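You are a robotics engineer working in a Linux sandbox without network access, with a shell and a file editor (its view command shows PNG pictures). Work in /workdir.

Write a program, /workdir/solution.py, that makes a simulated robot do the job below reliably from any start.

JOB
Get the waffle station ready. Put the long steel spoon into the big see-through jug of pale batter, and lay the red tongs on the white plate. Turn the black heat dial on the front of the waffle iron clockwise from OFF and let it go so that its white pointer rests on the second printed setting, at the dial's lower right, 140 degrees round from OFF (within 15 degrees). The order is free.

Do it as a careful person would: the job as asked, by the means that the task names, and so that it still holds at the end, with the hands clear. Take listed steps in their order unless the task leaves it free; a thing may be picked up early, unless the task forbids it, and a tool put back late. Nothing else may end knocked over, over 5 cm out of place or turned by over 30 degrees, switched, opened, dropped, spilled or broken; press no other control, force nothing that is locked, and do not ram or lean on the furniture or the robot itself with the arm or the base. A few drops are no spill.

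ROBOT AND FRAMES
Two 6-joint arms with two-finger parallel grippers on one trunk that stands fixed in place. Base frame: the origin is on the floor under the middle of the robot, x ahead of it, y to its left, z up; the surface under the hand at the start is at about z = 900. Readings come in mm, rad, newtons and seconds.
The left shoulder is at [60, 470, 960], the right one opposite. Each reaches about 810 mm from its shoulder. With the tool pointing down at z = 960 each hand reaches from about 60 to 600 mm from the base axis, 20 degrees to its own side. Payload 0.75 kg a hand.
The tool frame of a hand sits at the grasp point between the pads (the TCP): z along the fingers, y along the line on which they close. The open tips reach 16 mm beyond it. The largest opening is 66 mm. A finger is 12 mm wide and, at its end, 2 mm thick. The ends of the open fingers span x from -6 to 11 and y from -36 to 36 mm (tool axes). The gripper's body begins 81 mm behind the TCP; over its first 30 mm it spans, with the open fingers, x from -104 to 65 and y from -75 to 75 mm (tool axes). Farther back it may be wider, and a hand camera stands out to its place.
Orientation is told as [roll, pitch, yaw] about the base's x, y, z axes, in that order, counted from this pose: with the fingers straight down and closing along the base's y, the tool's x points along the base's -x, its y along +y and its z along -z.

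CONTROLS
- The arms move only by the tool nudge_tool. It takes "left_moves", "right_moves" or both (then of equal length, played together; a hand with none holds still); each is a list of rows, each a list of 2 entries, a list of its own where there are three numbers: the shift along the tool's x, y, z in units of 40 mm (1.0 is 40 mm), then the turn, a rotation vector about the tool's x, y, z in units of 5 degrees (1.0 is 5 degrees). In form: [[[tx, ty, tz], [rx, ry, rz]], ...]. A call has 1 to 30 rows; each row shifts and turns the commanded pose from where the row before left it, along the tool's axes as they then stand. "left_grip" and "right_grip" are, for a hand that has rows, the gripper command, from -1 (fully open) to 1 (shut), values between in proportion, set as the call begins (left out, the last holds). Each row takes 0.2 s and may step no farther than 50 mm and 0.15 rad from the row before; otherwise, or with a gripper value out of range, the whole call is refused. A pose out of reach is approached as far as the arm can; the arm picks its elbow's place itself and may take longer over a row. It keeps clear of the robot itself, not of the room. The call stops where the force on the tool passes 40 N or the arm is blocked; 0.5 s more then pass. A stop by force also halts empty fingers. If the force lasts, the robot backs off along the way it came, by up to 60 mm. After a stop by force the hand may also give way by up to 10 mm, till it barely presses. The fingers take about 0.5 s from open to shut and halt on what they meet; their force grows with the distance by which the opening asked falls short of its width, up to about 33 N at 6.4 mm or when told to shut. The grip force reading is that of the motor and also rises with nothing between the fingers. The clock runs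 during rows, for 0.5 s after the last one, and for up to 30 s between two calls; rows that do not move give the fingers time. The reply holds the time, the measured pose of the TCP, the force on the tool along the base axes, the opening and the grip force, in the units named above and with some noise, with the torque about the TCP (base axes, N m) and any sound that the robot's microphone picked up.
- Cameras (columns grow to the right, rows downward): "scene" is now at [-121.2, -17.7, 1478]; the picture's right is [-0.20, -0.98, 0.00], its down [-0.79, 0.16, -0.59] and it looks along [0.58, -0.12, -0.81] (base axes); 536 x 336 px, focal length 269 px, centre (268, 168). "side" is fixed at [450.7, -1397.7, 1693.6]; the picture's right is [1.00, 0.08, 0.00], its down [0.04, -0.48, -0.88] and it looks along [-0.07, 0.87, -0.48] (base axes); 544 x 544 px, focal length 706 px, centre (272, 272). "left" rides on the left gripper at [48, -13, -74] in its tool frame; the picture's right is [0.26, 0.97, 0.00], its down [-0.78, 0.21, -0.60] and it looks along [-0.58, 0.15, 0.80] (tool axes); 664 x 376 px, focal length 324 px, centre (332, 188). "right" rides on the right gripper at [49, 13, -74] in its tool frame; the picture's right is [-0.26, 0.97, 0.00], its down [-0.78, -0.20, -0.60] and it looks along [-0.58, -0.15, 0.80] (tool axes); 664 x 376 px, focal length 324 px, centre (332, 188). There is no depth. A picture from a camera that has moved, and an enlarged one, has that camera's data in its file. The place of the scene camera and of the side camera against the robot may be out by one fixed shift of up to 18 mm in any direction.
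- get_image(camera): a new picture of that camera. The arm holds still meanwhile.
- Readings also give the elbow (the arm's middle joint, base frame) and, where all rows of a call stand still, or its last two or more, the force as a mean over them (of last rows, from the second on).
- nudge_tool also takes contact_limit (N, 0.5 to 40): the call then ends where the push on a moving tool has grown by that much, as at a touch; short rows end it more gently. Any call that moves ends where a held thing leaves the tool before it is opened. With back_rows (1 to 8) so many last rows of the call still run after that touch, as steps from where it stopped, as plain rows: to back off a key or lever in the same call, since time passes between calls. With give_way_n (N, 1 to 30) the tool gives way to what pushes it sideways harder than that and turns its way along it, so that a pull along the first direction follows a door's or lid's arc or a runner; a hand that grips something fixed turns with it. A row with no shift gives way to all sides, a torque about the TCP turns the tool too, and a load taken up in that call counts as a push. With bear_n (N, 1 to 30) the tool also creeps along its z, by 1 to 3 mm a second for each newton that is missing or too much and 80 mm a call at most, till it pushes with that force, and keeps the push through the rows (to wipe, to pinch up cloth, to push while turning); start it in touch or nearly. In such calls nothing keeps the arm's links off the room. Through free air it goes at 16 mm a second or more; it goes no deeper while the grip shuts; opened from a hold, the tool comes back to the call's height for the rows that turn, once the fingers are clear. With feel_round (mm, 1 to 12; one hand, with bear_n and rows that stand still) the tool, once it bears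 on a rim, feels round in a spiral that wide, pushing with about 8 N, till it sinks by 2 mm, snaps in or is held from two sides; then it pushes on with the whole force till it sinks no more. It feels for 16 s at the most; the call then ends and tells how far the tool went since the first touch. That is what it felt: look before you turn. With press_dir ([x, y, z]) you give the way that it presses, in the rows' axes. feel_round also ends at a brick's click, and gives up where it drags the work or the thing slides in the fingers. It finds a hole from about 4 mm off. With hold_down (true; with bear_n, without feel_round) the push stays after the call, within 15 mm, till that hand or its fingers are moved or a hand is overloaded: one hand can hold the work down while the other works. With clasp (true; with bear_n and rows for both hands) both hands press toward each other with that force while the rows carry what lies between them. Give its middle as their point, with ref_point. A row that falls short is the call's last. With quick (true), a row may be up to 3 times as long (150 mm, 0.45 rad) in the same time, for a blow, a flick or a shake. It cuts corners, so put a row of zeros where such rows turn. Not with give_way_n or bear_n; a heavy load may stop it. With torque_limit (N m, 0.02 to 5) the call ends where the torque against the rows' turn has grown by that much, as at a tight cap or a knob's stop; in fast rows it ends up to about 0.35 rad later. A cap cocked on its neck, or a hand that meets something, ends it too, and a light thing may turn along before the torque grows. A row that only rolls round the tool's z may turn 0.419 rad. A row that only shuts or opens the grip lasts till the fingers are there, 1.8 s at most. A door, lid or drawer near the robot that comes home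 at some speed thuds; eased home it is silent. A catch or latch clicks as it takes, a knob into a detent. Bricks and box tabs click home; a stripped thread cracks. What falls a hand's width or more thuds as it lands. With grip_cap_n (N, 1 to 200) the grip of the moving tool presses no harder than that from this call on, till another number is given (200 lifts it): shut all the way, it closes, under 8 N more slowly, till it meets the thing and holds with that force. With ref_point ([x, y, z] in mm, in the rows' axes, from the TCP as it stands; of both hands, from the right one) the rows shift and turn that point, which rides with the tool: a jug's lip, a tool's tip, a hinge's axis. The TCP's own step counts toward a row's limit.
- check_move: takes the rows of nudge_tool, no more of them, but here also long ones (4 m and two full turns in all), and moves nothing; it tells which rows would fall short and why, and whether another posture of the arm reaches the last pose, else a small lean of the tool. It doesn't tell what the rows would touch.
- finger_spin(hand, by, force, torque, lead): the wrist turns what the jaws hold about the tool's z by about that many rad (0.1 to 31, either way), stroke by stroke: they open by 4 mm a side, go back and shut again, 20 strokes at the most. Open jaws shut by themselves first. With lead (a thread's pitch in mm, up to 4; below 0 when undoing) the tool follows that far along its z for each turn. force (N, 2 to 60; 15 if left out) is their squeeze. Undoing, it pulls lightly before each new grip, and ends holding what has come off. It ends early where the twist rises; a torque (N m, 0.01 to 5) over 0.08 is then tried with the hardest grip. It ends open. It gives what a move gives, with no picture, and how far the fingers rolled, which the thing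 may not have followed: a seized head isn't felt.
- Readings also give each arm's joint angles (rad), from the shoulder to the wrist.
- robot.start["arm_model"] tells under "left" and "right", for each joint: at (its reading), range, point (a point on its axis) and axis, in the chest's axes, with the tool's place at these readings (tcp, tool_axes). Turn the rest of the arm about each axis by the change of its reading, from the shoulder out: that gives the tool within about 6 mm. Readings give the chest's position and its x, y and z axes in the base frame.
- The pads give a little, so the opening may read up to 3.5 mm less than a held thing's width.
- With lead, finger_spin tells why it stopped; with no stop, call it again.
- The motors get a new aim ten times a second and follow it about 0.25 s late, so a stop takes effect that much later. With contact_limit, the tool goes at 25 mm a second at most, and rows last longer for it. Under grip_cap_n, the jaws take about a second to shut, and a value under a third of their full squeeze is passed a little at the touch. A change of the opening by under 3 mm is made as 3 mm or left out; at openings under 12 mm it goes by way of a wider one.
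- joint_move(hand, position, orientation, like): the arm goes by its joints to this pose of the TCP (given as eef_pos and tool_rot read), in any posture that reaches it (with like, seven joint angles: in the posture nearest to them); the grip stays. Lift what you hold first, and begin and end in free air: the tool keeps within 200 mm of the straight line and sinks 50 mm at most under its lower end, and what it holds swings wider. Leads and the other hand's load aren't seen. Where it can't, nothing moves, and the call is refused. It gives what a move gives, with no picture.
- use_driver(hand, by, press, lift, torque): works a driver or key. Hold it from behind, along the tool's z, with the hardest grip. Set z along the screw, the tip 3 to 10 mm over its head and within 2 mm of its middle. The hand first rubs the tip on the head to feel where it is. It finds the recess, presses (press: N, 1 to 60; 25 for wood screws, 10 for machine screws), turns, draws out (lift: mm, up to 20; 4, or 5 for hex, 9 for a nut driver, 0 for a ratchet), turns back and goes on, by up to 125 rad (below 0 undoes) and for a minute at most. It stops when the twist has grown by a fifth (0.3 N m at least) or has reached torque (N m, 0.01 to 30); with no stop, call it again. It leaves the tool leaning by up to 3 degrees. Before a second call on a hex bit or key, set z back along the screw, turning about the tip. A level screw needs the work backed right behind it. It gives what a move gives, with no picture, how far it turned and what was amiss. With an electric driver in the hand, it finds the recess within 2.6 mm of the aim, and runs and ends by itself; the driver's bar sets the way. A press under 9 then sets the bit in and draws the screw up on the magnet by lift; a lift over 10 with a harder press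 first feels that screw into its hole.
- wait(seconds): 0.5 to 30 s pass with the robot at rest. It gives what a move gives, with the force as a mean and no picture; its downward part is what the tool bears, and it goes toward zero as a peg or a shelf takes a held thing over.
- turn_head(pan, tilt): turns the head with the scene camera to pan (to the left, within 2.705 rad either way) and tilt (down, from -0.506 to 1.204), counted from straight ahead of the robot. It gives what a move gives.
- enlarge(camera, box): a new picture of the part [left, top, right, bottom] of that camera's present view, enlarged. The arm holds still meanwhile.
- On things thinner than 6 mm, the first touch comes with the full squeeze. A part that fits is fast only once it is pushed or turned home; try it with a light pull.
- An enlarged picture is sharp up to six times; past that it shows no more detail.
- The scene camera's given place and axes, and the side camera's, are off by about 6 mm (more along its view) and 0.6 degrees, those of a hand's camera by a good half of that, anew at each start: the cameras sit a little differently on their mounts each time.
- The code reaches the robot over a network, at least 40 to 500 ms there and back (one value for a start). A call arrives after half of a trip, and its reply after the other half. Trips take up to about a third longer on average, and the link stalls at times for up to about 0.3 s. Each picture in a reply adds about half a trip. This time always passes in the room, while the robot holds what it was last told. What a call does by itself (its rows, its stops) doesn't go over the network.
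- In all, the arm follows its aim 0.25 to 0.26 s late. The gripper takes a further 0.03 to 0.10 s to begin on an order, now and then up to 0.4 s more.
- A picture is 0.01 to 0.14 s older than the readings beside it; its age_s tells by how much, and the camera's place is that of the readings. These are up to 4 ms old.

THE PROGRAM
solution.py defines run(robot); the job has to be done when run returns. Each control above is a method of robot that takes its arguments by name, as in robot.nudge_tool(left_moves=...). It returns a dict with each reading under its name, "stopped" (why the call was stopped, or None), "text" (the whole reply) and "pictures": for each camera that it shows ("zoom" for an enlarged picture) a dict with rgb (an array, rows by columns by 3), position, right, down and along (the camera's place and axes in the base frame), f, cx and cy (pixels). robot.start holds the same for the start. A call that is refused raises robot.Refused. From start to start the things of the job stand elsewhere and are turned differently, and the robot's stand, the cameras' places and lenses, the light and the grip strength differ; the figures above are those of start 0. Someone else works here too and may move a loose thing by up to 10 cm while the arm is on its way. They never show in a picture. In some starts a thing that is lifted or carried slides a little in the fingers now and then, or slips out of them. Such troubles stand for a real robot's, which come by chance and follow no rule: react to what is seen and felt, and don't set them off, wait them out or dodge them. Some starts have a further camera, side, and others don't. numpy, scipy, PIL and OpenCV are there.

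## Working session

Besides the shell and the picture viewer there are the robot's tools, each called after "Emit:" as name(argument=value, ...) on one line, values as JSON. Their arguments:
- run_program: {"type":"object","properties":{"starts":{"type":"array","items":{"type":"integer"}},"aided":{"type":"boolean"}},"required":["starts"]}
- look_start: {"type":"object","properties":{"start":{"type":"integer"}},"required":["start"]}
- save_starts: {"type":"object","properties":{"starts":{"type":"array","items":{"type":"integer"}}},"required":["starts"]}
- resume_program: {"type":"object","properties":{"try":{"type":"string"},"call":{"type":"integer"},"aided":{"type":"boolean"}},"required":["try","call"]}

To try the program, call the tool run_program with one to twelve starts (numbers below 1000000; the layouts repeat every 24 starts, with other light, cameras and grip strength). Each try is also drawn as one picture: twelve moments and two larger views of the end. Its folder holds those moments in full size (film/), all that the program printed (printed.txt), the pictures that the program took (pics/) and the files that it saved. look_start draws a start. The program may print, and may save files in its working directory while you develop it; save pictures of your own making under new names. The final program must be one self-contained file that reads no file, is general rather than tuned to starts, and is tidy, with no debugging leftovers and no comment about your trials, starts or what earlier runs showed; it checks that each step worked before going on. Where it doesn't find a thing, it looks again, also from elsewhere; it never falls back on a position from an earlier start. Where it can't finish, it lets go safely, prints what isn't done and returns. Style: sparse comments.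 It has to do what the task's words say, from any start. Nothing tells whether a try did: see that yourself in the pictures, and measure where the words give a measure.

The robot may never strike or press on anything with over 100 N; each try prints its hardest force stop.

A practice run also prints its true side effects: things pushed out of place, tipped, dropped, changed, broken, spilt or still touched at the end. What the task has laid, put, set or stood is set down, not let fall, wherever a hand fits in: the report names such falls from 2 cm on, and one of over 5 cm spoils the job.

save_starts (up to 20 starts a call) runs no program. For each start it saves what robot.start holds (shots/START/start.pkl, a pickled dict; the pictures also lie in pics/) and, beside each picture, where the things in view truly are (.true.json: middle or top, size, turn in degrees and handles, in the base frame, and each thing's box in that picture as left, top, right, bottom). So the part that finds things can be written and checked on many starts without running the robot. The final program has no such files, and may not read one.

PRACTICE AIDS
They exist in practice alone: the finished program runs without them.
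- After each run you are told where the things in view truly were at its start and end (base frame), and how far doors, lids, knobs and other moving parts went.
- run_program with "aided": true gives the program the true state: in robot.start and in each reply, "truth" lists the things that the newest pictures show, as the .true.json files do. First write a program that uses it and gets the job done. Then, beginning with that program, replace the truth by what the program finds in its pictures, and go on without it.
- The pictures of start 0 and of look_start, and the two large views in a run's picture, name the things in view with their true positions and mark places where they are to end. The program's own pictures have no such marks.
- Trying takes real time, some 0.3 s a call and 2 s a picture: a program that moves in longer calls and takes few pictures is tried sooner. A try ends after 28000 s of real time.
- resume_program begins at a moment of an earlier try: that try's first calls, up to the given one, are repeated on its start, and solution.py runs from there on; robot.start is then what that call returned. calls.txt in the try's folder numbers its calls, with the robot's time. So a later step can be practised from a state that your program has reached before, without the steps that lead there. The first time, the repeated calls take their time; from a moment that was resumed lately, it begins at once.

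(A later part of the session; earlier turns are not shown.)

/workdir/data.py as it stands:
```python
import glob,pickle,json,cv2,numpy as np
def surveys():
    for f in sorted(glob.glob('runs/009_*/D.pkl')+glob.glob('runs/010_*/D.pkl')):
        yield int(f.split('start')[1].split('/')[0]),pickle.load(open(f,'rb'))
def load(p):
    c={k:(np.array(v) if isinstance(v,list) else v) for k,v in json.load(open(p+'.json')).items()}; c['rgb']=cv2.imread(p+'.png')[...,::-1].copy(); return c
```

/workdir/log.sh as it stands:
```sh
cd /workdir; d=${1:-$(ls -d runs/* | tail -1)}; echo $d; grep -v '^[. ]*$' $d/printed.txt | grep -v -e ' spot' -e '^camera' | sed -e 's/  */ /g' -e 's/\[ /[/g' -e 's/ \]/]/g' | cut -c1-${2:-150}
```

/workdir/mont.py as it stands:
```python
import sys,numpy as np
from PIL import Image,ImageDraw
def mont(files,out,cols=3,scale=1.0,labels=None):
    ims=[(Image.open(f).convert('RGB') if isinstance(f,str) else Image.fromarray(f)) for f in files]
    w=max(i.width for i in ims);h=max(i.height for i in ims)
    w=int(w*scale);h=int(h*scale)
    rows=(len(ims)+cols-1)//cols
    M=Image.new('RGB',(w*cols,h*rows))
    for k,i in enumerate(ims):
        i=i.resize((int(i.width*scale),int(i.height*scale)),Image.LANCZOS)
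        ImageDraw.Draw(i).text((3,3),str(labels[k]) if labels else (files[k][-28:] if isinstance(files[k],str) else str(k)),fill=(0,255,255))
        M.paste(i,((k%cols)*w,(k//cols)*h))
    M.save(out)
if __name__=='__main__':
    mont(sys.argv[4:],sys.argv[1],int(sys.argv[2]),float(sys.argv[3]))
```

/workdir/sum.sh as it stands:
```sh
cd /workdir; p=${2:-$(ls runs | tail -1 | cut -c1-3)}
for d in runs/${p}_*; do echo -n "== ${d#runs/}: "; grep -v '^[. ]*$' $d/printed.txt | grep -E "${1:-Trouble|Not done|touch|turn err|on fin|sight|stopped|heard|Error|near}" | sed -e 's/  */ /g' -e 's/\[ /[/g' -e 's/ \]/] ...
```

```bash
cd /workdir && cat src/b_see.py
```

```text
# ---------------------------------------------------------------- seeing

class View:
    """A picture with its camera. Pixels that are hidden or out of the picture sample as NaN."""

    def __init__(self, picture, doubt=0.6 * DEG):
        self.doubt = doubt  # how far the camera's axes may be off
        self.rgb = np.asarray(picture["rgb"], np.float32)
        self.origin = np.array(picture["position"], float)
        self.axes = np.array([picture["right"], picture["down"], picture["along"]], float)
        self.f = picture["f"]
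        self.centre = np.array([picture["cx"], picture["cy"]]) - 0.5
        self.hidden = np.zeros(self.rgb.shape[:2], bool)

    def pixels(self, points):
        local = (points - self.origin) @ self.axes.T
        return self.centre + self.f * local[..., :2] / np.maximum(local[..., 2:], 1.0)

    def scale(self, point):
        return self.f / norm(point - self.origin)

    def ray(self, point):
        return unit(point - self.origin)

    def axes_at(self, point):
        """Two directions across the line of sight to a point and the one along it."""
        ray = self.ray(point)
        sideways = unit(np.cross(ray, Z))
        return np.array([sideways, np.cross(ray, sideways), ray])

    def level(self, frame, z, point):
        """The pose slid to height z along the line of sight to one of its points."""
        ray = self.ray(at(frame, point))
        return shifted(frame, ray * (z - frame[2, 3]) / ray[2])

    def channel(self, weights, blur=0.8):
        logs = np.log(cv2.GaussianBlur(self.rgb, (0, 0), max(blur, 0.5)) + 6)
        return np.where(self.hidden, np.nan, logs @ np.float32(weights)).astype(np.float32)

    def sample(self, image, points):
        return lookup(image, self.pixels(points))

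    def across(self, image, curve, reach):
        """Samples on the left and on the right of a curve, as one walks along it in the picture."""
        pixels = self.pixels(curve)
        ahead = np.gradient(pixels, axis=-2)
        left = ahead[..., ::-1] * [reach, -reach] / (norm(ahead, axis=-1, keepdims=True) + 1e-9)
        return lookup(image, pixels + left), lookup(image, pixels - left)


def lookup(image, pixels):
    flat = np.clip(pixels, -9, 9999).astype(np.float32).reshape(-1, pixels.shape[-2], 2)
    values = cv2.remap(image, flat, None, cv2.INTER_LINEAR, borderValue=np.nan)
    return values.reshape(pixels.shape[:-1])


def votes(contrast, clear):
    return np.nan_to_num(np.tanh(contrast / clear)).mean(-1)


def camera_offset(view, tool):
    """Where the hand's camera truly sits, in tool axes from its given place, by the open fingers' edges."""
    image = view.channel([0.5, 0.5, 0])
    edges = [(at(tool, np.linspace(a, b, 14)[1:-1] * [1, side, 1]), side)
             for side in (-1, 1) for a, b in zip(FINGER_OUTLINE, FINGER_OUTLINE[1:])]

    def score(offsets, reach):
        total = 0
        for edge, side in edges:
            left, right = view.across(image, edge - (offsets @ tool[:3, :3].T)[:, None], reach)
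            total += votes(side * (right - left), 0.6)
        return total / len(edges)

    offset, _ = best_of(lambda p: score(p, 4), grid(*[np.arange(-12, 12.1, 1.2)] * 3))
    offset, _ = climb(lambda p: score(p, 2), offset, [0.6] * 3, 2)
    offset, _ = climb(lambda p: score(p, 0.7), offset, [0.3] * 3)
    return offset, score(offset[None], 3)[0]


def hide_fingers(view, tool, gap):
    back, front, heel, lower = FINGER_OUTLINE - [0, (FULL_GAP - gap) / 2, 0]
    outline = np.array([front + 2.4 * (back - front), front, heel, heel + 2.4 * (lower - heel)])
    corners = np.vstack([outline, np.c_[outline[:, 0], np.full(4, gap / 2), outline[:, 2]]])
    mask = np.zeros(view.hidden.shape, np.uint8)
    for side in (-1, 1):
        cv2.fillPoly(mask, [cv2.convexHull(view.pixels(at(tool, corners * [1, side, 1])).astype(np.int32))], 1)
    view.hidden = cv2.dilate(mask, np.ones((11, 11), np.uint8)) > 0


def floor_plan(middle, span, cell=2.0):
    steps = np.arange(-span, span + 0.1, cell)
    return middle + grid(steps, steps, [0]).reshape(len(steps), len(steps), 3)


def sweep(plan, evidence, parts, middle, span, heading):
    """Likely poses of a shape on a floor plan; each part is a pair of inner and outer points."""
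    allowed = (np.abs(plan - middle)[..., :2] <= span).all(-1)
    cell = plan[1, 0, 0] - plan[0, 0, 0]
    half = int(max(np.abs(outer[:, :2]).max() for _, outer in parts) * 1.1 / cell) + 2
    unseen = np.float32(np.isnan(evidence)) / 2
    evidence = cv2.GaussianBlur(np.nan_to_num(evidence), (0, 0), 0.8)
    found = []
    for yaw in np.arange(0, 360, 4) * DEG if heading is None else heading + np.arange(-12, 13, 3) * DEG:
        total = allowed.astype(np.float32)
        for part in parts:
            kernel = np.zeros((2 * half + 1,) * 2, np.float32)
            for points, sign in zip(part, (1, -1)):
                index = np.rint(at(lying(0, 0, yaw), points)[:, :2] / cell).astype(int) + half
                np.add.at(kernel, tuple(index.T), sign / len(points))
            response = cv2.filter2D(evidence, -1, kernel, borderType=cv2.BORDER_CONSTANT)
            if heading is not None:
                response += cv2.filter2D(unseen, -1, np.maximum(kernel, 0))
            total *= np.maximum(response, 0) + 0.05
        peak = np.unravel_index(np.argmax(total), total.shape)
        found.append((total[peak], *plan[peak][:2], yaw))
    return [lying(*entry[1:], middle[2]) for entry in sorted(found, reverse=True)[:5]]


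def spoon_edge(margin, first=-94, last=94):
    """Points round the spoon's outline, that much outside it."""
    along, width, height = SPOON_PROFILE.T
    length = np.r_[0, np.cumsum(np.hypot(np.diff(along), np.diff(width)))]
    stations = np.r_[0.5:9:1.0, 10:length[-1]:4.0]
    side = np.stack([np.interp(stations, length, v) for v in (along, width, height)], -1)
    normal = np.cross(Z, np.gradient(side, axis=0))
    keep = (side[:, 0] >= first) & (side[:, 0] <= last)
    side = (side + margin * normal / norm(normal, axis=1, keepdims=True))[keep]
    return np.vstack([side, side * [1, -1, 1]])


def spoon_contrast(view, near):
    """A function that gives the contrast along the outline of a spoon at each of some poses."""
    image = view.channel([0.25, 0.15, 0.6], 0.5 * view.scale(near))

    def contrast(frames, margin):
        outer, inner = (view.sample(image, at(frames, spoon_edge(m))) for m in (margin, -margin))
        return np.maximum(outer - inner, 0.5 * (inner - outer))

    return contrast


def fit_spoon(view, frame, depth=8.0):
    """The spoon's pose near a guess, how well it fits and which share of the outline is in view."""
    contrast = spoon_contrast(view, frame[:3, 3])
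    ray = depth * view.ray(frame[:3, 3])
    frame = adjust(lambda f: votes(contrast(f, 3), 0.5), frame, [3 * X, 3 * Y, ray], [2.5 * DEG * Z], 2)
    frame = adjust(lambda f: votes(contrast(f, 1.5), 0.6), frame, [X, Y, ray / 2], [0.7 * DEG * Z])
    final = contrast(frame, 2.5)
    seen = np.isfinite(final).mean()
    return frame, votes(final, 0.3) / max(seen, 0.1), seen


def find_spoon(view, middle, span, heading=None):
    plan = floor_plan(middle + 9 * Z, span + 110)
    tone = view.sample(view.channel([0.25, 0.15, 0.6], 0.8 * view.scale(middle)), plan)
    if np.isfinite(tone).sum() < 2000:
        return None, 0
    filled = np.uint8(np.nan_to_num(tone, nan=np.nanmedian(tone)) * 45)
    darker = cv2.medianBlur(filled, 41) / np.float32(45) - tone
    evidence = np.clip(np.maximum(darker, -0.7 * darker) / 0.4, 0, 1) * (1 - view.sample(redness(view), plan))
    parts = [(spoon_edge(-3, -84, 28), spoon_edge(6, -84, 28)), (spoon_edge(-4, 36), spoon_edge(6, 36))]
    fits = [fit_spoon(view, guess) for guess in sweep(plan, evidence, parts, middle, span, heading)]
    return max(((frame, fit * min(1, seen / 0.7)) for frame, fit, seen in fits), key=lambda found: found[1])


def redness(view, blur=0.8):
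    excess = view.channel([1, -1.4, 0.4], 0.7)
    red = np.clip((excess - 0.35) / 0.25, 0, 1)
    spread = cv2.GaussianBlur(np.nan_to_num(red), (0, 0), max(blur, 0.5))
    return np.where(view.hidden, np.nan, spread).astype(np.float32)


def tongs_arms(along, outward=0.0):
    side = np.stack([along, 19.6 + 0.104 * along + outward, along * 0 + 15], -1)
    return np.vstack([side, side * [1, -1, 1]])


def fit_tongs(view, frame, depth=8.0):
    """The tongs' pose near a guess, how well it fits and which share of the red parts is in view."""
    scale, ray = view.scale(frame[:3, 3]), view.ray(frame[:3, 3])
    soft, sharp = redness(view, 4 * scale), redness(view, 1.2 * scale)
    ends, inward = np.r_[TONGS_SLEEVE, TONGS_BLADE], np.array([1, -1, 1, -1])
    red = tongs_arms(np.r_[np.linspace(*TONGS_SLEEVE, 14), np.linspace(*TONGS_BLADE, 6), ends + 3 * inward])
    bare = tongs_arms(np.r_[(ends - 5 * inward)[1:], (ends - 10 * inward)[1:]])

    def score(frames):
        hits, misses = (view.sample(soft, at(frames, points)) for points in (red, bare))
        return np.nan_to_num(hits, nan=0.4).sum(-1) - np.nan_to_num(misses, nan=0.1).sum(-1)

    frame = adjust(score, frame, [4 * X, 4 * Y, depth * ray], [2.5 * DEG * Z], 4)
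    final = view.sample(sharp, at(frame, red))
    seen = np.isfinite(final).mean()
    return frame, np.mean(final > 0.3) / max(seen, 0.1), seen


def find_tongs(view, middle, span, heading=None):
    plan = floor_plan(middle + 15 * Z, span + 150)
    sleeve, blade = np.linspace(*TONGS_SLEEVE, 30), np.linspace(*TONGS_BLADE, 12)
    parts = [(tongs_arms(sleeve), tongs_arms(sleeve, 18)),
             (tongs_arms(blade), np.vstack([tongs_arms(blade, 22), tongs_arms(blade, -28)]))]
    evidence = view.sample(redness(view, 2 * view.scale(middle)), plan)
    if np.nansum(evidence) < 50:
        return None, 0
    fits = [fit_tongs(view, guess) for guess in sweep(plan, evidence, parts, middle, span, heading)]
    return max(((frame, fit * min(1, seen / 0.5)) for frame, fit, seen in fits), key=lambda found: found[1])


def held_tongs(view, near):
    """A function that tells how well shut tongs fit at each of some poses."""
    red = redness(view, 5 * view.scale(near))
    along = np.r_[np.linspace(-104, 30, 12), np.linspace(85, 128, 6), 47, 57, 67, 148]
    points = np.stack([along, 0 * along, 0 * along + 15], -1)
    weights = np.r_[np.ones(18), -np.ones(4)] / 18
    return lambda frames: np.nan_to_num(view.sample(red, at(frames, points))) @ weights


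def held_spoon(view, near):
    """A function that tells how well the picture's edges follow the spoon's neck and bowl at each of some poses."""
    scale = view.scale(near)
    images = [view.channel(weights, 0.6 * scale) * scale / 8 for weights in ([0.4, 0.4, 0.2], [0.35, 0.15, -0.5])]
    grain = sum((cv2.Sobel(image, -1, 1, 0) + 1j * cv2.Sobel(image, -1, 0, 1)) ** 2 for image in images)
    grain /= np.abs(grain) + 0.05 ** 2
    real, imag = (cv2.GaussianBlur(np.float32(part), (0, 0), scale) for part in (grain.real, grain.imag))

    def score(frames):
        total = 0
        for edge in np.split(spoon_edge(0, -5), 2):
            pixels = view.pixels(at(frames, edge))
            wanted = (unit(np.gradient(pixels, axis=-2)) @ [1j, -1]) ** 2
            total += np.nan_to_num(lookup(real, pixels) * wanted.real + lookup(imag, pixels) * wanted.imag).mean(-1)
        return total / 2

    return score


def fit_swing(view, frame, pinch, held, swings):
    """By which of these angles a held thing has swung about the pinch; 0 unless that shows clearly."""
    score, steps = held(view, frame[:3, 3]), np.arange(-18, 18.1, 2.25)
    shifts = grid(steps, steps, [0]) @ view.axes_at(frame[:3, 3])
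    fits = np.array([(score(shifted(frame @ swung(swing, pinch), shifts)) - norm(shifts, axis=1) / 500).max()
                     for swing in swings])
    DBG(' swing', swings[np.argmax(fits)] / DEG, fits.max(), fits[np.abs(swings) < 7 * DEG].max())
    clear = fits.max() > max(0.33, fits[np.abs(swings) < 7 * DEG].max() + 0.08)
    return swings[np.argmax(fits)] if clear else 0


def find_plate(view, middle, span):
    image = view.channel([-0.3, 0, 1.3])
    angles = np.linspace(0, 2 * np.pi, 60, endpoint=False)

    def contrast(frames, margin):
        inner, outer = (view.sample(image, circle(frames[:, :3, 3], PLATE_RADIUS + m, PLATE_HEIGHT, angles))
                        for m in (-margin, margin))
        return inner - outer

    frame, _ = best_of(lambda f: votes(contrast(f, 8), 0.4), pose(floor_plan(middle, span, 6).reshape(-1, 3)))
    ray = view.ray(frame[:3, 3])
    frame = adjust(lambda f: votes(contrast(f, 5), 0.6), frame, [4 * X, 4 * Y, 10 * ray], rounds=1)
    frame = adjust(lambda f: votes(contrast(f, 2), 1.0), frame, [2 * X, 2 * Y, 8 * ray], rounds=4)
    final = contrast(frame[None], 4)[0]
    return frame, votes(final, 0.3) / max(np.isfinite(final).mean(), 0.3)


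def find_jug(view, middle, span):
    """The jug by its rim, the batter's edges and, unless it is seen from above, its walls and foot."""
    scale = view.scale(middle + BATTER * Z)
    blue, bright, yellow = (view.channel(w, 0.9 * scale) for w in ([0, 0.3, 0.7], [0.5, 0.5, 0], [0.5, 0.5, -1]))
    from_above = view.ray(middle)[2] < -0.93

    def ring(feet, height, angles, inset=0.0):
        return circle(feet, JUG_FOOT + (JUG_MOUTH - JUG_FOOT) * height / JUG_HEIGHT - inset, height, angles)

    def score(frames, reach):
        def step(image, curve, clear):
            inner, outer = view.across(image, curve, reach * scale)
            return votes(inner - outer, clear)

        feet = frames[:, :3, 3]
        toward = np.arctan2(view.origin[1] - feet[:, 1], view.origin[0] - feet[:, 0])[:, None]
        near, around = toward + np.linspace(-70, 70, 14) * DEG, toward + np.arange(0, 360, 10) * DEG
        rim = ring(feet, JUG_HEIGHT, around)
        inner, outer = view.across(blue, rim, 1.3 * reach * scale)
        total = 2 * votes(view.sample(blue, rim) - 0.5 * (inner + outer) - 0.25 * np.abs(inner - outer), 0.05)
        if from_above:
            return (0.5 * total - step(yellow, rim, 0.1) + step(yellow, ring(feet, BATTER, around, 1.5), 0.1)) / 3
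        total += step(bright, ring(feet, BATTER, near + np.pi, 1.5), 0.08)
        total += step(-yellow, ring(feet, BATTER, near, 1.5), 0.05) + step(bright, ring(feet, 4, near, 1), 0.1)
        for side in (-1, 1):
            wall = ring(feet, np.linspace(0.45, 0.95, 10) * JUG_HEIGHT, toward + side * 87 * DEG)
            total += 0.5 * side * step(blue, wall, 0.08)
        return total / 6

    places = floor_plan(middle, span, 3).reshape(-1, 3)
    if from_above:
        places = np.vstack([places + rise * Z for rise in (-24, -8, 8, 24)])
    frame, _ = best_of(lambda f: score(f, 3), pose(places))
    frame = adjust(lambda f: score(f, 2.2), frame, [1.5 * X, 1.5 * Y, 8 * view.ray(frame[:3, 3])], rounds=4)
    return frame, score(frame[None], 2.2)[0]


def shaft_in_jug(view, jug):
    """How clearly a dark shaft runs from the batter up past the rim."""
    scale = view.scale(jug[:3, 3])
    image = view.channel([0.3, 0.4, 0.3], scale)
    share = np.linspace(0.1, 1.15, 16)[:, None]

    def score(params):
        low = np.c_[params[:, :2], np.full(len(params), BATTER)][:, None]
        high = circle(np.zeros((1, 3)), JUG_MOUTH - 4, JUG_HEIGHT, params[:, 2:])
        shaft = at(jug, low + share * (high - low))
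        return votes(np.minimum(*view.across(image, shaft, 8 * scale)) - view.sample(image, shaft), 0.3)

    places = np.arange(-30, 31, 4.0)
    params, _ = best_of(score, grid(places, places, np.arange(0, 360, 4) * DEG))
    return climb(score, params, [1, 1, DEG])[1]


def lettering(text, width, height, cell):
    canvas = np.zeros((120, 90 * len(text)), np.uint8)
    cv2.putText(canvas, text, (10, 100), cv2.FONT_HERSHEY_SIMPLEX, 3, 255, 12)
    left, top, w, h = cv2.boundingRect(canvas)
    size = (round(width / cell), round(height / cell))
    return cv2.resize(canvas[top:top + h, left:left + w], size, interpolation=cv2.INTER_AREA) / np.float32(255)


def panel_patch(view, image, dial, right, up, size, cell):
    """The picture laid flat on the iron's front, round a point given from the dial's axis."""
    rows, cols = ((np.arange(n) - (n - 1) / 2) * cell for n in size)
    local = grid([0], up - rows, -right - cols)[:, [0, 2, 1]].reshape(*size, 3)
    patch = view.sample(image, at(dial, local))
    known = np.isfinite(patch)
    patch = np.where(known, patch, np.median(patch[known]) if known.any() else 0).astype(np.float32)
    stroke = np.ones((int(4 / cell) | 1,) * 2, np.uint8)
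    return np.minimum(cv2.morphologyEx(patch, cv2.MORPH_TOPHAT, stroke), 1.2) * known


def match(patch, template, blur):
    """How far right and up of the patch's middle the template fits best, in cells, and how well."""
    patch, template = (cv2.GaussianBlur(np.float32(a), (0, 0), blur) for a in (patch, template))
    patch[::2, ::2] += 0.05  # keeps blank areas from matching
    result = cv2.matchTemplate(patch, template, cv2.TM_CCOEFF_NORMED)
    _, quality, _, (col, row) = cv2.minMaxLoc(result)
    return col - (result.shape[1] - 1) / 2, (result.shape[0] - 1) / 2 - row, quality


def rough_dials(view, image, middle, span):
    """Where the dial with its settings fits best, and where that with the words beside it does."""
    layout = np.zeros((81, 181), np.float32)
    for text, right, up, width, height in PANEL_WORDS[:6]:
        word = lettering(text, width, height, 1.0)
        row, col = round(40.5 - up - len(word) / 2), round(40.5 + right - word.shape[1] / 2)
        layout[row:row + len(word), col:col + word.shape[1]] = word
    layout[11:20, 106:174], layout[30:34, 106:174] = 0.35, 0.3  # the maker's name and the line under it
    ray = view.ray(middle)
    cv2.circle(layout, np.rint(40 + 8 * ray[1:] / ray[0]).astype(int).tolist(), 20, 1.0)  # the knob's shiny edge
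    guesses = [pose(middle + depth * X) for depth in np.arange(-span, span, 0.04 * norm(middle - view.origin))]
    for template in (layout[:, :81], layout):
        width, found = template.shape[1], []
        for guess in guesses:
            patch = panel_patch(view, image, guess, (width - 81) / 2, 0, (161, width + 2 * span), 1.0)
            right, up, quality = match(patch - cv2.blur(patch, (61, 1)), template, 1.8)
            found.append((quality, guess @ pose([0, -right, up])))
        yield max(found, key=lambda entry: entry[0])[1]


def fit_dial(view, image, start):
    dial, cell = start, 0.25
    for slack in (7, 3, 1.5):
        model, pixels = [], []
        for text, right, up, width, height in PANEL_WORDS:
            word = np.pad(lettering(text, width, height, cell), 8)
            size = tuple(n + 2 * int(slack / cell) for n in word.shape)
            dx, dy, quality = match(panel_patch(view, image, dial, right, up, size, cell), word, 2.5)
            spot = np.array([0, -right - dx * cell, up + dy * cell])
            corners = at(dial, spot + 0.35 * grid([0], [-width, width], [-height, height]))
            if quality > 0.62 and np.isfinite(view.sample(image, corners)).all():
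                model.append([0, -right, up])
                pixels.append(view.pixels(at(dial, spot)))
        if len(model) < 3:
            return None, 0
        noise = 0.3 * view.scale(dial[:3, 3])

        def misfit(v):
            seen = view.pixels(at(start @ pose(v[:3], turn(v[3:])), model))
            return np.r_[(seen - pixels).ravel() / noise, v[3:] / view.doubt]

        fit = least_squares(misfit, np.zeros(6), loss="soft_l1", x_scale=[1, 1, 1, DEG, DEG, DEG])
        dial = start @ pose(fit.x[:3], turn(fit.x[3:]))
    return dial, np.sum(norm(fit.fun[:-3].reshape(-1, 2), axis=1) < 3) / len(PANEL_WORDS)


def find_dial(view, middle, span):
    """The dial's pose (x into the panel, z to OFF) from the words that are printed round it."""
    image = view.channel([0.4, 0.6, 0], 0.25 * view.scale(middle))
    return max((fit_dial(view, image, start) for start in rough_dials(view, image, middle, span)),
               key=lambda found: found[1])


def dial_face(spots, out):
    """Points that far out from the panel, from complex numbers: up + right * 1j."""
    return np.stack([np.full(spots.shape, -out), -spots.imag, spots.real], -1)


def fit_knob(view, dial, pointer):
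    """The dial's pose from close by, by its white pointer and the bright ring round its skirt, or None."""
    scale, axes = view.scale(dial[:3, 3]), view.axes_at(dial[:3, 3])
    soft, sharp = (view.channel([0.3, 0.4, 0.3], blur * scale) for blur in (0.8, 0.35))
    around, along = np.exp(1j * np.arange(0, 360, 8) * DEG), np.exp(1j * pointer)
    radii = np.linspace(*POINTER, 9)

    def parts(frames, image):
        def tone(spots, out):
            return view.sample(image, at(frames, dial_face(spots, out)))

        outer, ring, inner = (tone((RING_RADIUS + step) * around, RING_FRONT) for step in (2, 0, -2))
        left, line, right = (tone((radii + 1j * step) * along, FIN_FRONT) for step in (-2.6, 0, 2.6))
        ends = line[:, [0, -1]] - tone(np.add(POINTER, [-2.5, 2.5]) * along, FIN_FRONT)
        return (votes(ring - 0.7 * inner - 0.3 * outer, 1.2), votes(line - np.maximum(left, right), 1.5),
                0.5 * votes(ends, 1.5))

    steps = np.arange(-15, 15.1, 0.75)
    dial, _ = best_of(lambda f: sum(parts(f, soft)), shifted(dial, grid(steps, steps, [-8, -4, 0, 4, 8]) @ axes))
    dial = adjust(lambda f: sum(parts(f, sharp)), dial, axes * [[0.4], [0.4], [1.5]])
    ring, line, _ = parts(dial[None], sharp)
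    DBG(' knob', ring[0], line[0], _[0])
    return dial if ring[0] > 0.1 and line[0] > 0.3 else None


def read_dial(view, dial):
    """The pointer's angle clockwise from OFF, or None."""
    image = view.channel([0.3, 0.4, 0.3], 0.4 * view.scale(dial[:3, 3]))
    radii = np.linspace(1, 15, 10)

    def line(params, along, aside):
        spot = (along + 1j * aside) * np.exp(1j * params[:, :1]) + params[:, 1:2] + 1j * params[:, 2:3]
        return view.sample(image, at(dial, dial_face(spot, FIN_FRONT)))

    def score(params):
        middle = line(params, radii, 0)
        ridge = middle - np.maximum(line(params, radii, 2.6), line(params, radii, -2.6))
        return votes(ridge, 1.5) + 0.3 * votes(middle - line(params, -4 - 0.7 * radii, 0), 1.5)

    offsets = np.arange(-3, 3.1, 0.75)
    params, _ = best_of(score, grid(np.arange(-30, 240, 3) * DEG, offsets, offsets))
    params, quality = climb(score, params, [1.5 * DEG, 0.3, 0.3])
    DBG('pointer', params[0] / DEG, params[1:], quality)
    return params[0] if quality > 0.35 else None


# The finder, the least quality that counts from afar and from a hand, the height at rest, the middle, the size.
Kind = namedtuple("Kind", "find least least_near height middle radius")
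KINDS = {
    "dial": Kind(find_dial, 0.35, 0.26, COUNTER + DIAL_HEIGHT, -100 * Y, 190),
    "plate": Kind(find_plate, 0.7, 0.4, COUNTER, PLATE_HEIGHT * Z, 200),
    "jug": Kind(find_jug, 0.4, 0.3, COUNTER, 100 * Z, 200),
    "tongs": Kind(find_tongs, 0.78, 0.6, COUNTER, 15 * Z, 240),
    "spoon": Kind(find_spoon, 0.72, 0.55, COUNTER, 9 * Z, 190)}
```

Emit:
run_program(starts=[26,28,24,25])

```text
start 26: the program ran to its end; ended at 223 s after 128 calls; force stops 0; side effects: none; picture: runs/030_start26/film.png
truly, at the start (base frame, mm): spoon middle [500.0, 376.0, 909.0], turned 83.0 degrees; batter jug middle [630.0, 392.0, 973.0], turned -162.0 degrees; tongs middle [457.0, 38.0, 915.0], turned -69.0 degrees; side plate middle [369.0, -269.0, 910.0], turned 57.0 degrees; waffle heat dial middle [582.0, 81.0, 964.0], turned to 0.0 degrees (shut 0.0, open 210.0)
truly, at the end (base frame, mm): spoon middle [659.0, 396.0, 988.0], turned 176.0 degrees; batter jug middle [630.0, 392.0, 973.0], turned -161.0 degrees; tongs middle [375.0, -285.0, 932.0], turned -118.0 degrees; side plate middle [369.0, -269.0, 910.0], turned 57.0 degrees; waffle heat dial middle [582.0, 81.0, 964.0], turned to 139.4 degrees (shut 0.0, open 210.0)
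truly, parts that move: waffle heat dial turns from 0 (shut) to 210 (open) degrees: 0 at the start, 0 to 140.6 on the way, 139.4 at the end; top counter unit drawer slides from 0 (shut) to 475 (open) mm: 0 at the start, 0 to 0 on the way, 0 at the end; waffle iron lid turns from 0 (shut) to 86 (open) degrees: -0 at the start, -0 to -0 on the way, -0 at the end; second counter unit drawer slides from 0 (shut) to 475 (open) mm: 0 at the start, 0 to 0 on the way, 0 at the end; third counter unit drawer slides from 0 (shut) to 475 (open) mm: 0 at the start, 0 to 0 on the way, 0 at the end; blender speed dial turns from 0 (shut) to 120 (open) degrees: 0 at the start, 0 to 0 on the way, 0 at the end; blender hood turns from 0 (shut) to 98 (open) degrees: -0 at the start, -0 to -0 on the way, -0 at the end; frothing disc turns from 0 (shut) to 360 (open) degrees: 0 at the start, 0 to 0 on the way, 0 at the end
                                                                                                                                                                                                                                                                                                                                                                                                                                                                                                                                                                                                                                                                                                                                                                                                                                                                                                                                                                                                                                                                                                                                                                                                                                                                                                                                                                                                                                                                                                                                           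                                                                                                                                                                                                                                                                                                                                                                                                                                                                                                                                                                                                                                                                                                                                                                                                                                                                                                                                                                                                                                                       .

start 28: the program ran to its end; ended at 227 s after 107 calls; force stops 0; side effects: none; picture: runs/030_start28/film.png
truly, at the start (base frame, mm): spoon middle [292.0, 230.0, 909.0], turned -26.0 degrees; batter jug middle [533.0, 183.0, 973.0], turned 178.0 degrees; tongs middle [355.0, -84.0, 915.0], turned -43.0 degrees; side plate middle [385.0, -463.0, 910.0], turned 122.0 degrees; waffle heat dial middle [532.0, -19.0, 964.0], turned to 0.0 degrees (shut 0.0, open 210.0); blender speed dial middle [650.0, 671.0, 1066.0], turned to 0.0 degrees (shut 0.0, open 120.0)
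truly, at the end (base frame, mm): spoon middle [581.0, 174.0, 997.0], turned 124.0 degrees; batter jug middle [533.0, 182.0, 973.0], turned 178.0 degrees; tongs middle [402.0, -462.0, 932.0], turned -90.0 degrees; side plate middle [385.0, -463.0, 910.0], turned 122.0 degrees; waffle heat dial middle [532.0, -19.0, 964.0], turned to 134.1 degrees (shut 0.0, open 210.0); blender speed dial middle [650.0, 671.0, 1066.0], turned to 0.0 degrees (shut 0.0, open 120.0)
truly, parts that move: waffle heat dial turns from 0 (shut) to 210 (open) degrees: 0 at the start, 0 to 139 on the way, 134.1 at the end; blender speed dial turns from 0 (shut) to 120 (open) degrees: 0 at the start, 0 to 0 on the way, 0 at the end; top counter unit drawer slides from 0 (shut) to 475 (open) mm: 0 at the start, 0 to 0 on the way, 0 at the end; waffle iron lid turns from 0 (shut) to 86 (open) degrees: -0 at the start, -0 to -0 on the way, -0 at the end; second counter unit drawer slides from 0 (shut) to 475 (open) mm: 0 at the start, 0 to 0 on the way, 0 at the end; right counter cupboard door turns from 0 (shut) to 108 (open) degrees: 0 at the start, 0 to 0 on the way, 0 at the end
                                                                                                                                                                                                                                                                                                                                                                                                                                                                                                                                                                                                                                                                                                                                                                                                                                                                                                                                                                                                                                                                                                                                                                                                                                                                       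                                                                                                                                                                                                                                                                                                                                                                                                                                                                                                                                                                                                                                                                                                                                                                                                                                                                                                                                                                                                                                                                                                                                                                                                                                                                                                                           .

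start 24: the program ran to its end; ended at 181 s after 106 calls; force stops 0; side effects: none; picture: runs/030_start24/film.png
truly, at the start (base frame, mm): spoon middle [264.0, 119.0, 909.0], turned -73.0 degrees; batter jug middle [548.0, 168.0, 973.0], turned -60.0 degrees; tongs middle [415.0, -139.0, 915.0], turned -65.0 degrees; side plate middle [435.0, -506.0, 910.0], turned -44.0 degrees; waffle heat dial middle [532.0, -19.0, 964.0], turned to 0.0 degrees (shut 0.0, open 210.0)
truly, at the end (base frame, mm): spoon middle [563.0, 174.0, 993.0], turned 126.0 degrees; batter jug middle [548.0, 168.0, 973.0], turned -60.0 degrees; tongs middle [436.0, -511.0, 932.0], turned -116.0 degrees; side plate middle [435.0, -506.0, 910.0], turned -45.0 degrees; waffle heat dial middle [532.0, -19.0, 964.0], turned to 135.7 degrees (shut 0.0, open 210.0); blender speed dial middle [650.0, 671.0, 1066.0], turned to 0.0 degrees (shut 0.0, open 120.0)
truly, parts that move: waffle heat dial turns from 0 (shut) to 210 (open) degrees: 0 at the start, 0 to 138.7 on the way, 135.7 at the end; blender speed dial turns from 0 (shut) to 120 (open) degrees: 0 at the start, 0 to 0 on the way, 0 at the end; top counter unit drawer slides from 0 (shut) to 475 (open) mm: 0 at the start, 0 to 0 on the way, 0 at the end; waffle iron lid turns from 0 (shut) to 86 (open) degrees: -0 at the start, -0 to -0 on the way, -0 at the end; second counter unit drawer slides from 0 (shut) to 475 (open) mm: 0 at the start, 0 to 0 on the way, 0 at the end
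                                                                                                                                                                                                                                                                                                                                                                                                                                                                                                                                                                                                                                                                                                                                                                                                                                                                                                                                                                                                                                                                                                                                                                                                                                                                                                                                                                                                                                                                                                                                                                                                                                                                                                                                                                                                                                                                                                                                                                                                                                                                                                                                                                                                                                                                                                                                                                                                                                                                                                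                                                                                                  .

start 25: the program ran to its end; ended at 176 s after 108 calls; force stops 0; side effects: none; picture: runs/030_start25/film.png
truly, at the start (base frame, mm): spoon middle [390.0, 195.0, 909.0], turned 66.0 degrees; batter jug middle [592.0, 273.0, 973.0], turned 17.0 degrees; tongs middle [300.0, -151.0, 915.0], turned -123.0 degrees; side plate middle [361.0, -463.0, 910.0], turned -11.0 degrees; waffle heat dial middle [532.0, 31.0, 964.0], turned to 0.0 degrees (shut 0.0, open 210.0); blender speed dial middle [650.0, 721.0, 1066.0], turned to 0.0 degrees (shut 0.0, open 120.0)
truly, at the end (base frame, mm): spoon middle [592.0, 248.0, 992.0], turned 152.0 degrees; batter jug middle [591.0, 271.0, 973.0], turned 15.0 degrees; tongs middle [356.0, -485.0, 932.0], turned -178.0 degrees; side plate middle [361.0, -463.0, 910.0], turned -11.0 degrees; waffle heat dial middle [532.0, 31.0, 964.0], turned to 140.0 degrees (shut 0.0, open 210.0)
truly, parts that move: waffle heat dial turns from 0 (shut) to 210 (open) degrees: 0 at the start, 0 to 140.2 on the way, 140 at the end; blender speed dial turns from 0 (shut) to 120 (open) degrees: 0 at the start, 0 to 0 on the way, 0 at the end; top counter unit drawer slides from 0 (shut) to 475 (open) mm: 0 at the start, 0 to 0 on the way, 0 at the end; second counter unit drawer slides from 0 (shut) to 475 (open) mm: 0 at the start, 0 to 0 on the way, 0 at the end; waffle iron lid turns from 0 (shut) to 86 (open) degrees: -0 at the start, -0 to -0 on the way, -0 at the end
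                                                                                                                                                                                                                                                                                                                                                                                                                                                                                                                                                                                                                                                                                                                                                                                                                                                                                                                                                                                                                                                                                                                                                                                                                                                                                                                                                                                                                                                                                                                                                                                                                                                                                                                                                                                                                                                                                                                                                                                                                                                                                                                                                                                                                                                                                                                                                                                                                                                                                                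                                                                                                  .
```

```bash
cd /workdir && bash sum.sh "Trouble|Not done|touch|plan|swing|stopped|heard|Error"
```

```text
== 030_start24:  plan tongs right 0 0.97 1.00; T-4.; swing -2.00 0.85 0.85; T-1.; plan spoon left 1 0.85 0.85; T3.3; swing -4.00 0.48 0.48; T0.7;
== 030_start25:  plan tongs right 1 0.97 1.00; T-4.2; swing -4.00 0.78 0.78; T-0.6; plan spoon left 1 0.94 0.99; T-6.1; swing 2.00 0.46 0.46; T7.8;
== 030_start26:  plan tongs right 19 -0.24 -0.24; plan tongs left 12 0.78 0.90; T2.2; T2.3; plan tongs right 1 0.96 1.00; T-1.3; swing 0.00 0.79 0.79; T-0.2; plan spoon left 1 0.66 0.71; T-3.5; swing 0.00 0.51 0.51; T3.1;
== 030_start28:  plan tongs right 1 0.95 1.00; T-4.2; swing 2.00 0.81 0.81; T2.7; plan spoon left 1 0.79 0.79; T3.7; swing 50.00 0.35 0.28; T-5.4;
```

View /workdir/runs/030_start28/film.png

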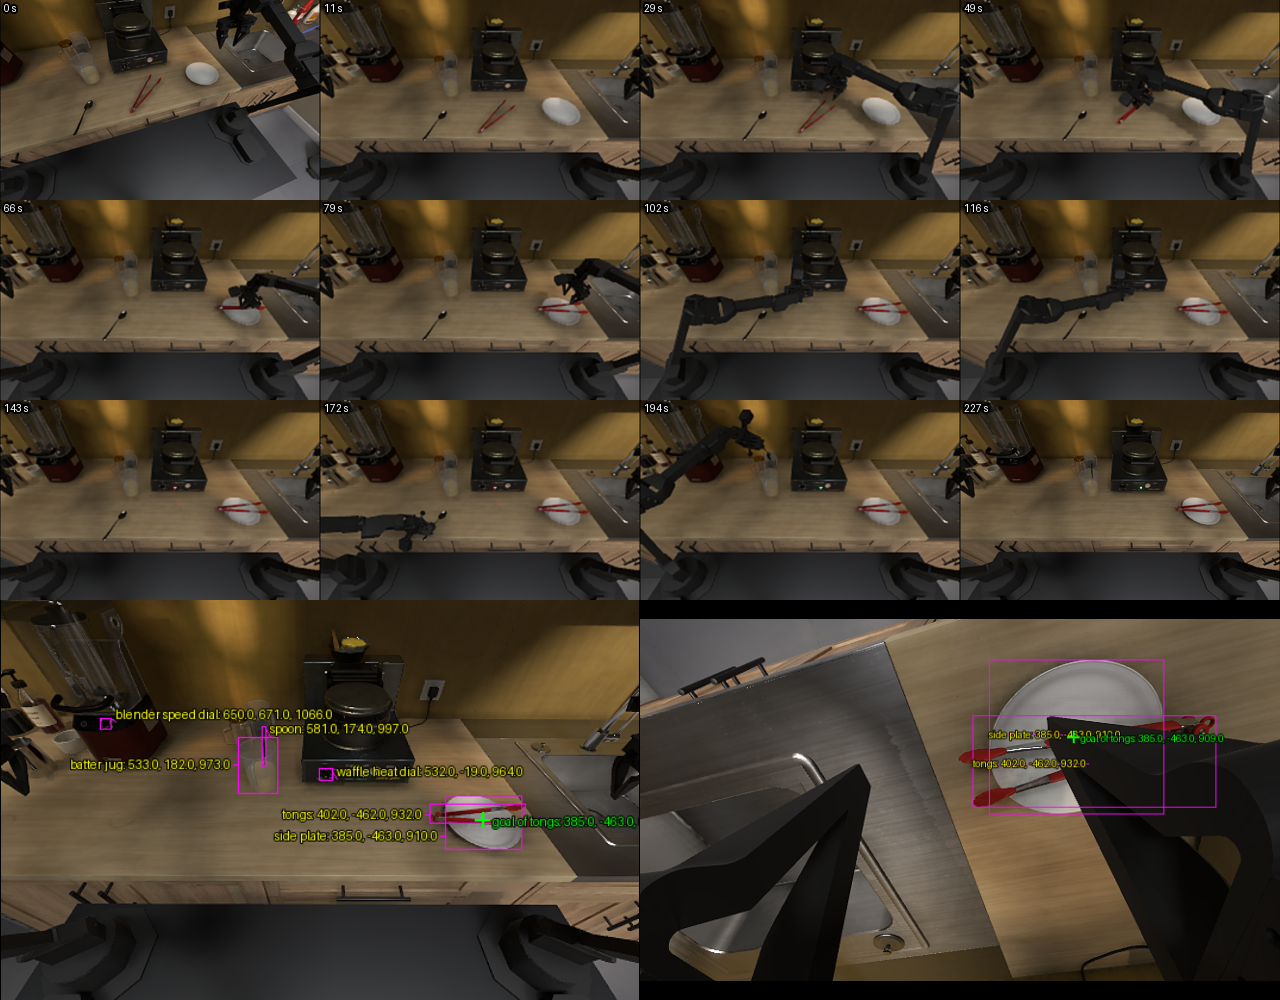

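```bash
cd /workdir && bash log.sh runs/030_start28 | tail -42; ls runs/030_start28/pics | grep png | tail -22
```

```text
 shaft 0.13
 travel left 97.49 [[476.0, 217.0, 1200.0], [295.0, 233.0, 1143.0], [295.0, 233.0, 1054.0]]
 #76 t158.7 l 14 {} [296.6 232.1 1055.6] F [9. -10. 4.] gap 65.60 0.10 
 sight spoon 0.87 [301.9 228.9 894.][0. 0. -29.3] [21.1 -4.6 -6.]
 #78 t162.8 l 9 {} [269.4 244.4 951.4] F [1. 2. 6.] gap 65.60 0.00 
 reach err [-1.9 -2.1 1.6] [-0.2 0.1 -0.3]
 near [297.1 218.9 894.][0. 0. -30.6] 0.87 0.72
 #80 t166.8 l 2 {'_grip': 0.03} [268.3 244.1 949.6] F [-3. 0. 5.] gap 32.80 0.10 
 #81 t168.4 l 2 {} [268.2 237.7 935.] F [1. 1. 7.] gap 32.80 0.00 
 reach err [1.2 -0.1 3.2] [0.1 0.2 -0.5]
 #82 t170.2 l 4 {'ear_n': 5.0} [268.2 236.9 929.4] F [-0. 0. 8.] gap 32.80 0.10 
 #83 t172.0 l 4 {'ear_n': 5.0} [267.8 236.6 923.8] F [-1. -0. 8.] gap 32.80 0.00 
 #84 t173.8 l 4 {'ear_n': 5.0} [267.6 237.3 918.5] F [0. 1. 7.] gap 32.80 0.00 
 #85 t175.6 l 4 {'ear_n': 5.0} [268.4 236.6 917.5] F [-3. 1. 11.] gap 32.80 0.00 
 #86 t177.4 l 4 {'ear_n': 5.0} [268.4 236.6 917.5] F [-4. 2. 16.] gap 32.80 0.80 
 touch [1.4 -1.2 3.7]
 #87 t180.6 l 6 {'cap_n': 22.0, '_grip': 1.0} [269.9 238.2 916.9] F [0. 5. 7.] gap 7.20 21.60 
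 #88 t183.8 l 11 {} [268.3 234.9 987.] F [1. -2. -11.] gap 1.60 20.60 
 travel left 34.00 [[268.0, 235.0, 1203.0], [481.0, 225.0, 1261.0], [553.0, 183.0, 1208.0]]
 #89 t191.2 l 30 {} [431.6 210.4 1250.2] F [-11. 7. -12.] gap 1.60 19.60 
 #90 t194.3 l 10 {} [553.1 181.7 1208.] F [-16. 10. -12.] gap 1.60 19.90 
 #91 t195.8 l 2 {} [553.4 181.4 1206.4] F [12. -7. 10.] gap 1.60 20.00 
 reach err [0.6 -1.5 -1.8] [0.4 0.3 0.]
 swing 50.00 0.35 0.28
 stays jug [537.1 184.1 900.] 0.87 [531.8 182.9 904.][0. 0. 0.]
 shaft 0.14
 #94 t202.9 l 21 {} [575.2 169.2 1047.7] F [-19. 11. -8.] gap 1.60 20.80 
 reach err [-1.6 0.2 -0.3] [-0.3 -0.2 -0.3]
 #95 t204.8 l 4 {'ear_n': 5.0} [576.6 168.5 1040.3] F [2. -2. 6.] gap 1.60 20.30 
 #96 t206.6 l 4 {'ear_n': 5.0} [576.7 168.5 1029.] F [2. -2. 8.] gap 1.60 20.30 
 #97 t208.5 l 4 {'ear_n': 5.0} [577.8 167.7 1020.7] F [8. -6. 11.] gap 1.60 20.50 
 #98 t210.3 l 4 {'ear_n': 5.0} [577.9 167.5 1020.6] F [9. -5. 11.] gap 1.60 20.60 
 touch [1.1 -1.5 -5.4]
 stays jug [537.1 184.3 900.] 0.73 [537.6 184.4 899.3][0. 0. 0.]
 shaft 0.55
 #100 t212.8 l 2 {'_grip': 0.27} [576.9 168.1 1018.] F [2. -1. 5.] gap 23.60 0.00 
 #101 t216.7 l 14 {} [553.8 181. 1110.1] F [1. -1. -7.] gap 23.60 0.00 
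 travel left 35.69 [[366.0, 408.0, 1170.0], [240.0, 560.0, 1170.0]]
 #102 t221.2 l 16 {} [241.6 560.2 1171.4] F [10. 3. 9.] gap 23.60 0.10 
 #103 t222.8 l 2 {'_grip': -1.0} [240.4 560.8 1170.9] F [9. 3. 7.] gap 65.60 0.00 
pointer 133.50 [-0.4 0.1] 1.06
 shaft 0.93
058_zoom.png
059_zoom.png
062_left.png
066_left.png
069_left.png
072_left.png
086_zoom.png
087_zoom.png
088_zoom.png
089_zoom.png
090_zoom.png
095_left.png
096_zoom.png
098_left.png
101_left.png
117_zoom.png
118_zoom.png
125_zoom.png
131_zoom.png
132_zoom.png
133_zoom.png
134_zoom.png
```

View /workdir/runs/030_start28/pics/117_zoom.png

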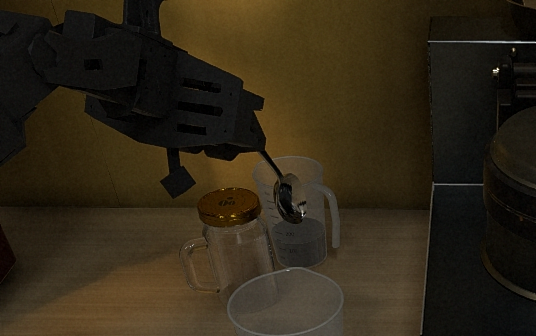

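```bash
cd /workdir && for d in runs/030_* runs/028_*; do echo -n "$d: "; grep -A2 "cap_n': 22" $d/printed.txt | grep -o "gap [0-9.]*" | tr '\n' ' '; grep -B1 "cap_n': 22" $d/printed.txt | grep touch | tr '\n' ' '; echo; done
```

```text
runs/030_start24: gap 8.20 gap 8.20    touch [ 2.1 -1.1  3.3] 
runs/030_start25: gap 9.00 gap 9.00    touch [ 1.9 -0.7 -6.1] 
runs/030_start26: gap 9.20 gap 9.20    touch [ 0.7  0.7 -3.5] 
runs/030_start28: gap 7.20 gap 1.60    touch [ 1.4 -1.2  3.7] 
runs/028_start26: 
runs/028_start27: gap 8.30 gap 0.00 gap 5.00 gap 5.00 gap 8.30 gap 8.30    touch [ 1.  -0.7  3.6]    touch [ 0.9 -1.1 -0.8]    touch [ 0.6 -0.1  3.5] 
runs/028_start28: gap 8.00 gap 8.00    touch [ 1.4 -0.2  3.7] 
runs/028_start30: gap 5.90 gap 5.90 gap 8.40 gap 8.40    touch [-2.6  0.6  0.3]    touch [ 1.3 -0.3  0.5] 
runs/028_start33: gap 8.60 gap 8.40    touch [0.1 0.9 6.5] 
runs/028_start35: gap 5.90 gap 1.50 gap 14.10 gap 8.50 gap 8.50    touch [ 0.2  0.3 -0.8]    touch [ 0.3 -0.2  3. ] 
runs/028_start36: gap 6.50 gap 6.50 gap 8.80 gap 8.70    touch [ 0.1  1.9 -1.5]    touch [-0.4 -0.5  2.2] 
runs/028_start39: gap 5.90 gap 5.90 gap 8.90 gap 8.50    touch [-1.1  2.1  0.9]    touch [ 1.4  0.1 -3. ] 
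```

```bash
cd /workdir && grep -l "fit_swing\|held_spoon" t*.py; ls runs/*/held*.pkl | wc -l; cat t27.py 2>/dev/null | head -50; cat runs/030_start28/pics/117_zoom.json; sed -n 114,120p runs/030_start28/calls.txt | cut -c1-200
```

```text
t26.py
t27.py
23
from dv import *
import time
def mk(mode):
  def held(view,near):
    scale=view.scale(near)
    chans=[view.channel(w,0.6*scale) for w in ([.4,.4,.2],[.7,.3,-1])]
    T=0
    for c,w in zip(chans,(1,.5)):
        g=(cv2.Sobel(c,-1,1,0)+1j*cv2.Sobel(c,-1,0,1))*scale/8*w
        T=T+g*g
    T=T/(np.abs(T)+mode[0]**2)
    re,im=(cv2.GaussianBlur(np.float32(x),(0,0),mode[1]*scale) for x in (T.real,T.imag))
    def score(frames):
        tot=0
        for edge in np.split(spoon_edge(0,-5),2):
            px=view.pixels(at(frames,edge)); d=unit(np.gradient(px,axis=-2))@[1j,-1]; d=d*d
            tot+=np.nan_to_num(lookup(re,px)*d.real+lookup(im,px)*d.imag).mean(-1)/2
        return tot
    return score
  return held
Ps=sorted(glob.glob('runs/0[2-9]*/held*.pkl'))+sorted(glob.glob('runs/019*/held*.pkl'))
for mode in ((.05,1.),(.1,1.),(.05,2.),(.1,2)):
  o=[]
  for p in Ps:
    c,F,J,g=pickle.load(open(p,'rb')); v=View(c); pin=at(g,8*Z)
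    a=fit_swing(v,F@swung(60*DEG,pin),pin,mk(mode)); c=fit_swing(v,F@swung(a[0]+(60+105)*DEG,pin),pin,mk(mode))
    o.append(f'{a[0]/DEG+60:.0f}:{a[1]*100:.0f}/{c[1]*100:.0f}')
  print(mode,*o)
{"position": [-109.7, -0.1, 1490.9], "right": [-0.0009, -1.0, 0.0], "down": [-0.7165, 0.0006, -0.6976], "along": [0.6976, -0.0006, -0.7165], "f": 799.8, "cx": 477.5, "cy": 458.8, "age_s": 0.036}
```

```bash
cd /workdir && wc -l runs/030_start28/calls.txt; sed -n 88,93p runs/030_start28/calls.txt | cut -c1-250; cat dv.py; cat t26.py | head -40; grep "plan spoon\|sight jug" runs/030_start28/printed.txt
```

```text
107 runs/030_start28/calls.txt
88 183.8 s nudge_tool
89 191.2 s nudge_tool
90 194.3 s nudge_tool
91 195.8 s nudge_tool
92 196.3 s enlarge
93 197.2 s enlarge
import solution as S, pickle, glob, sys
from solution import *
from data import load
from mont import mont
_s=pickle.load(open('shots/0/start.pkl','rb'))
def campose(c): return pose(c['position'],np.array([c['right'],c['down'],c['along']]).T)
def handview(path,gap=66):
    h='left' if 'left' in path.split('/')[-1] else 'right'
    c0=load(path.rsplit('/',1)[0]+'/000_'+h); t0=pose(_s[h+'_eef_pos'],Rotation.from_euler('xyz',_s[h+'_tool_rot']).as_matrix()@DOWN)
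    c=load(path); tool=campose(c)@inv(campose(c0))@t0
    v=View(c,4*DEG); v.origin+=tool[:3,:3]@camera_offset(View(c0),t0)[0]; hide_fingers(v,tool,gap); return v,tool
def draw(v,*sets,gain=1.5,k=1):
    im=cv2.resize(np.uint8(np.clip(v.rgb*gain,0,255)),None,fx=k,fy=k,interpolation=cv2.INTER_CUBIC); im[cv2.resize(np.uint8(v.hidden),None,fx=k,fy=k)>0,2]=90
    for P,c in zip(sets,[(0,255,0),(0,255,255),(255,0,255),(255,255,0)]*3):
        for p in (v.pixels(np.reshape(P,(-1,3)))+.5)*k-.5: cv2.circle(im,tuple(np.int32(np.clip(p,-99,9999)*16)),12,c,-1,cv2.LINE_AA,4)
    return im
def jugpts(F):
    a=np.linspace(0,6.28,30); return np.vstack([circle(F[None,:3,3],JUG_FOOT+(JUG_MOUTH-JUG_FOOT)*h/JUG_HEIGHT-i,h,a)[0] for h,i in ((JUG_HEIGHT,0),(BATTER,1.5))])
def dialpts(F): return at(F,np.vstack([np.array([0,-ri,up])+np.array([[0,1,1],[0,1,-1],[0,-1,-1],[0,-1,1]])*[0,w/2,h/2] for t,ri,up,w,h in PANEL_WORDS]))
def tongspts(F): return at(F,tongs_arms(np.r_[np.linspace(*TONGS_SLEEVE,10),np.linspace(*TONGS_BLADE,4)]))
from dv import *
import time
for p in sorted(glob.glob('runs/0[2-9]*/held*.pkl'))+sorted(glob.glob('runs/019*/held*.pkl')):
    c,F,J,g=pickle.load(open(p,'rb')); v=View(c); pin=at(g,8*Z); t=time.time()
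    a=fit_swing(v,F,pin,held_spoon); b=fit_swing(v,F@swung(-30*DEG,pin),pin,held_spoon);  c=fit_swing(v,F@swung(100*DEG,pin),pin,held_spoon); d=fit_swing(v,F@swung(-100*DEG,pin),pin,held_spoon)
    print(p[5:17],round(a[0]/DEG),np.round(a[1:],2).tolist(),round(b[0]/DEG),round(b[2],2),round(c[1],2),round(d[1],2),round(time.time()-t,1))
for k in range(12):
    c,T,g,_=pickle.load(open(f'runs/029_start8/com{k}.pkl','rb')); a=fit_swing(View(c),T@inv(g),at(g,8*Z),held_tongs); print(round(a[0]/DEG),np.round(a[1:],2).tolist(),end='; ')
 plan spoon left 1 0.79 0.79 [557.6 172.4 988.2][-84.7  22.7 127.9]
 sight jug 0.43 [553.5 183.1 909. ][0. 0. 0.] [16.6 -1.2  9. ]
```

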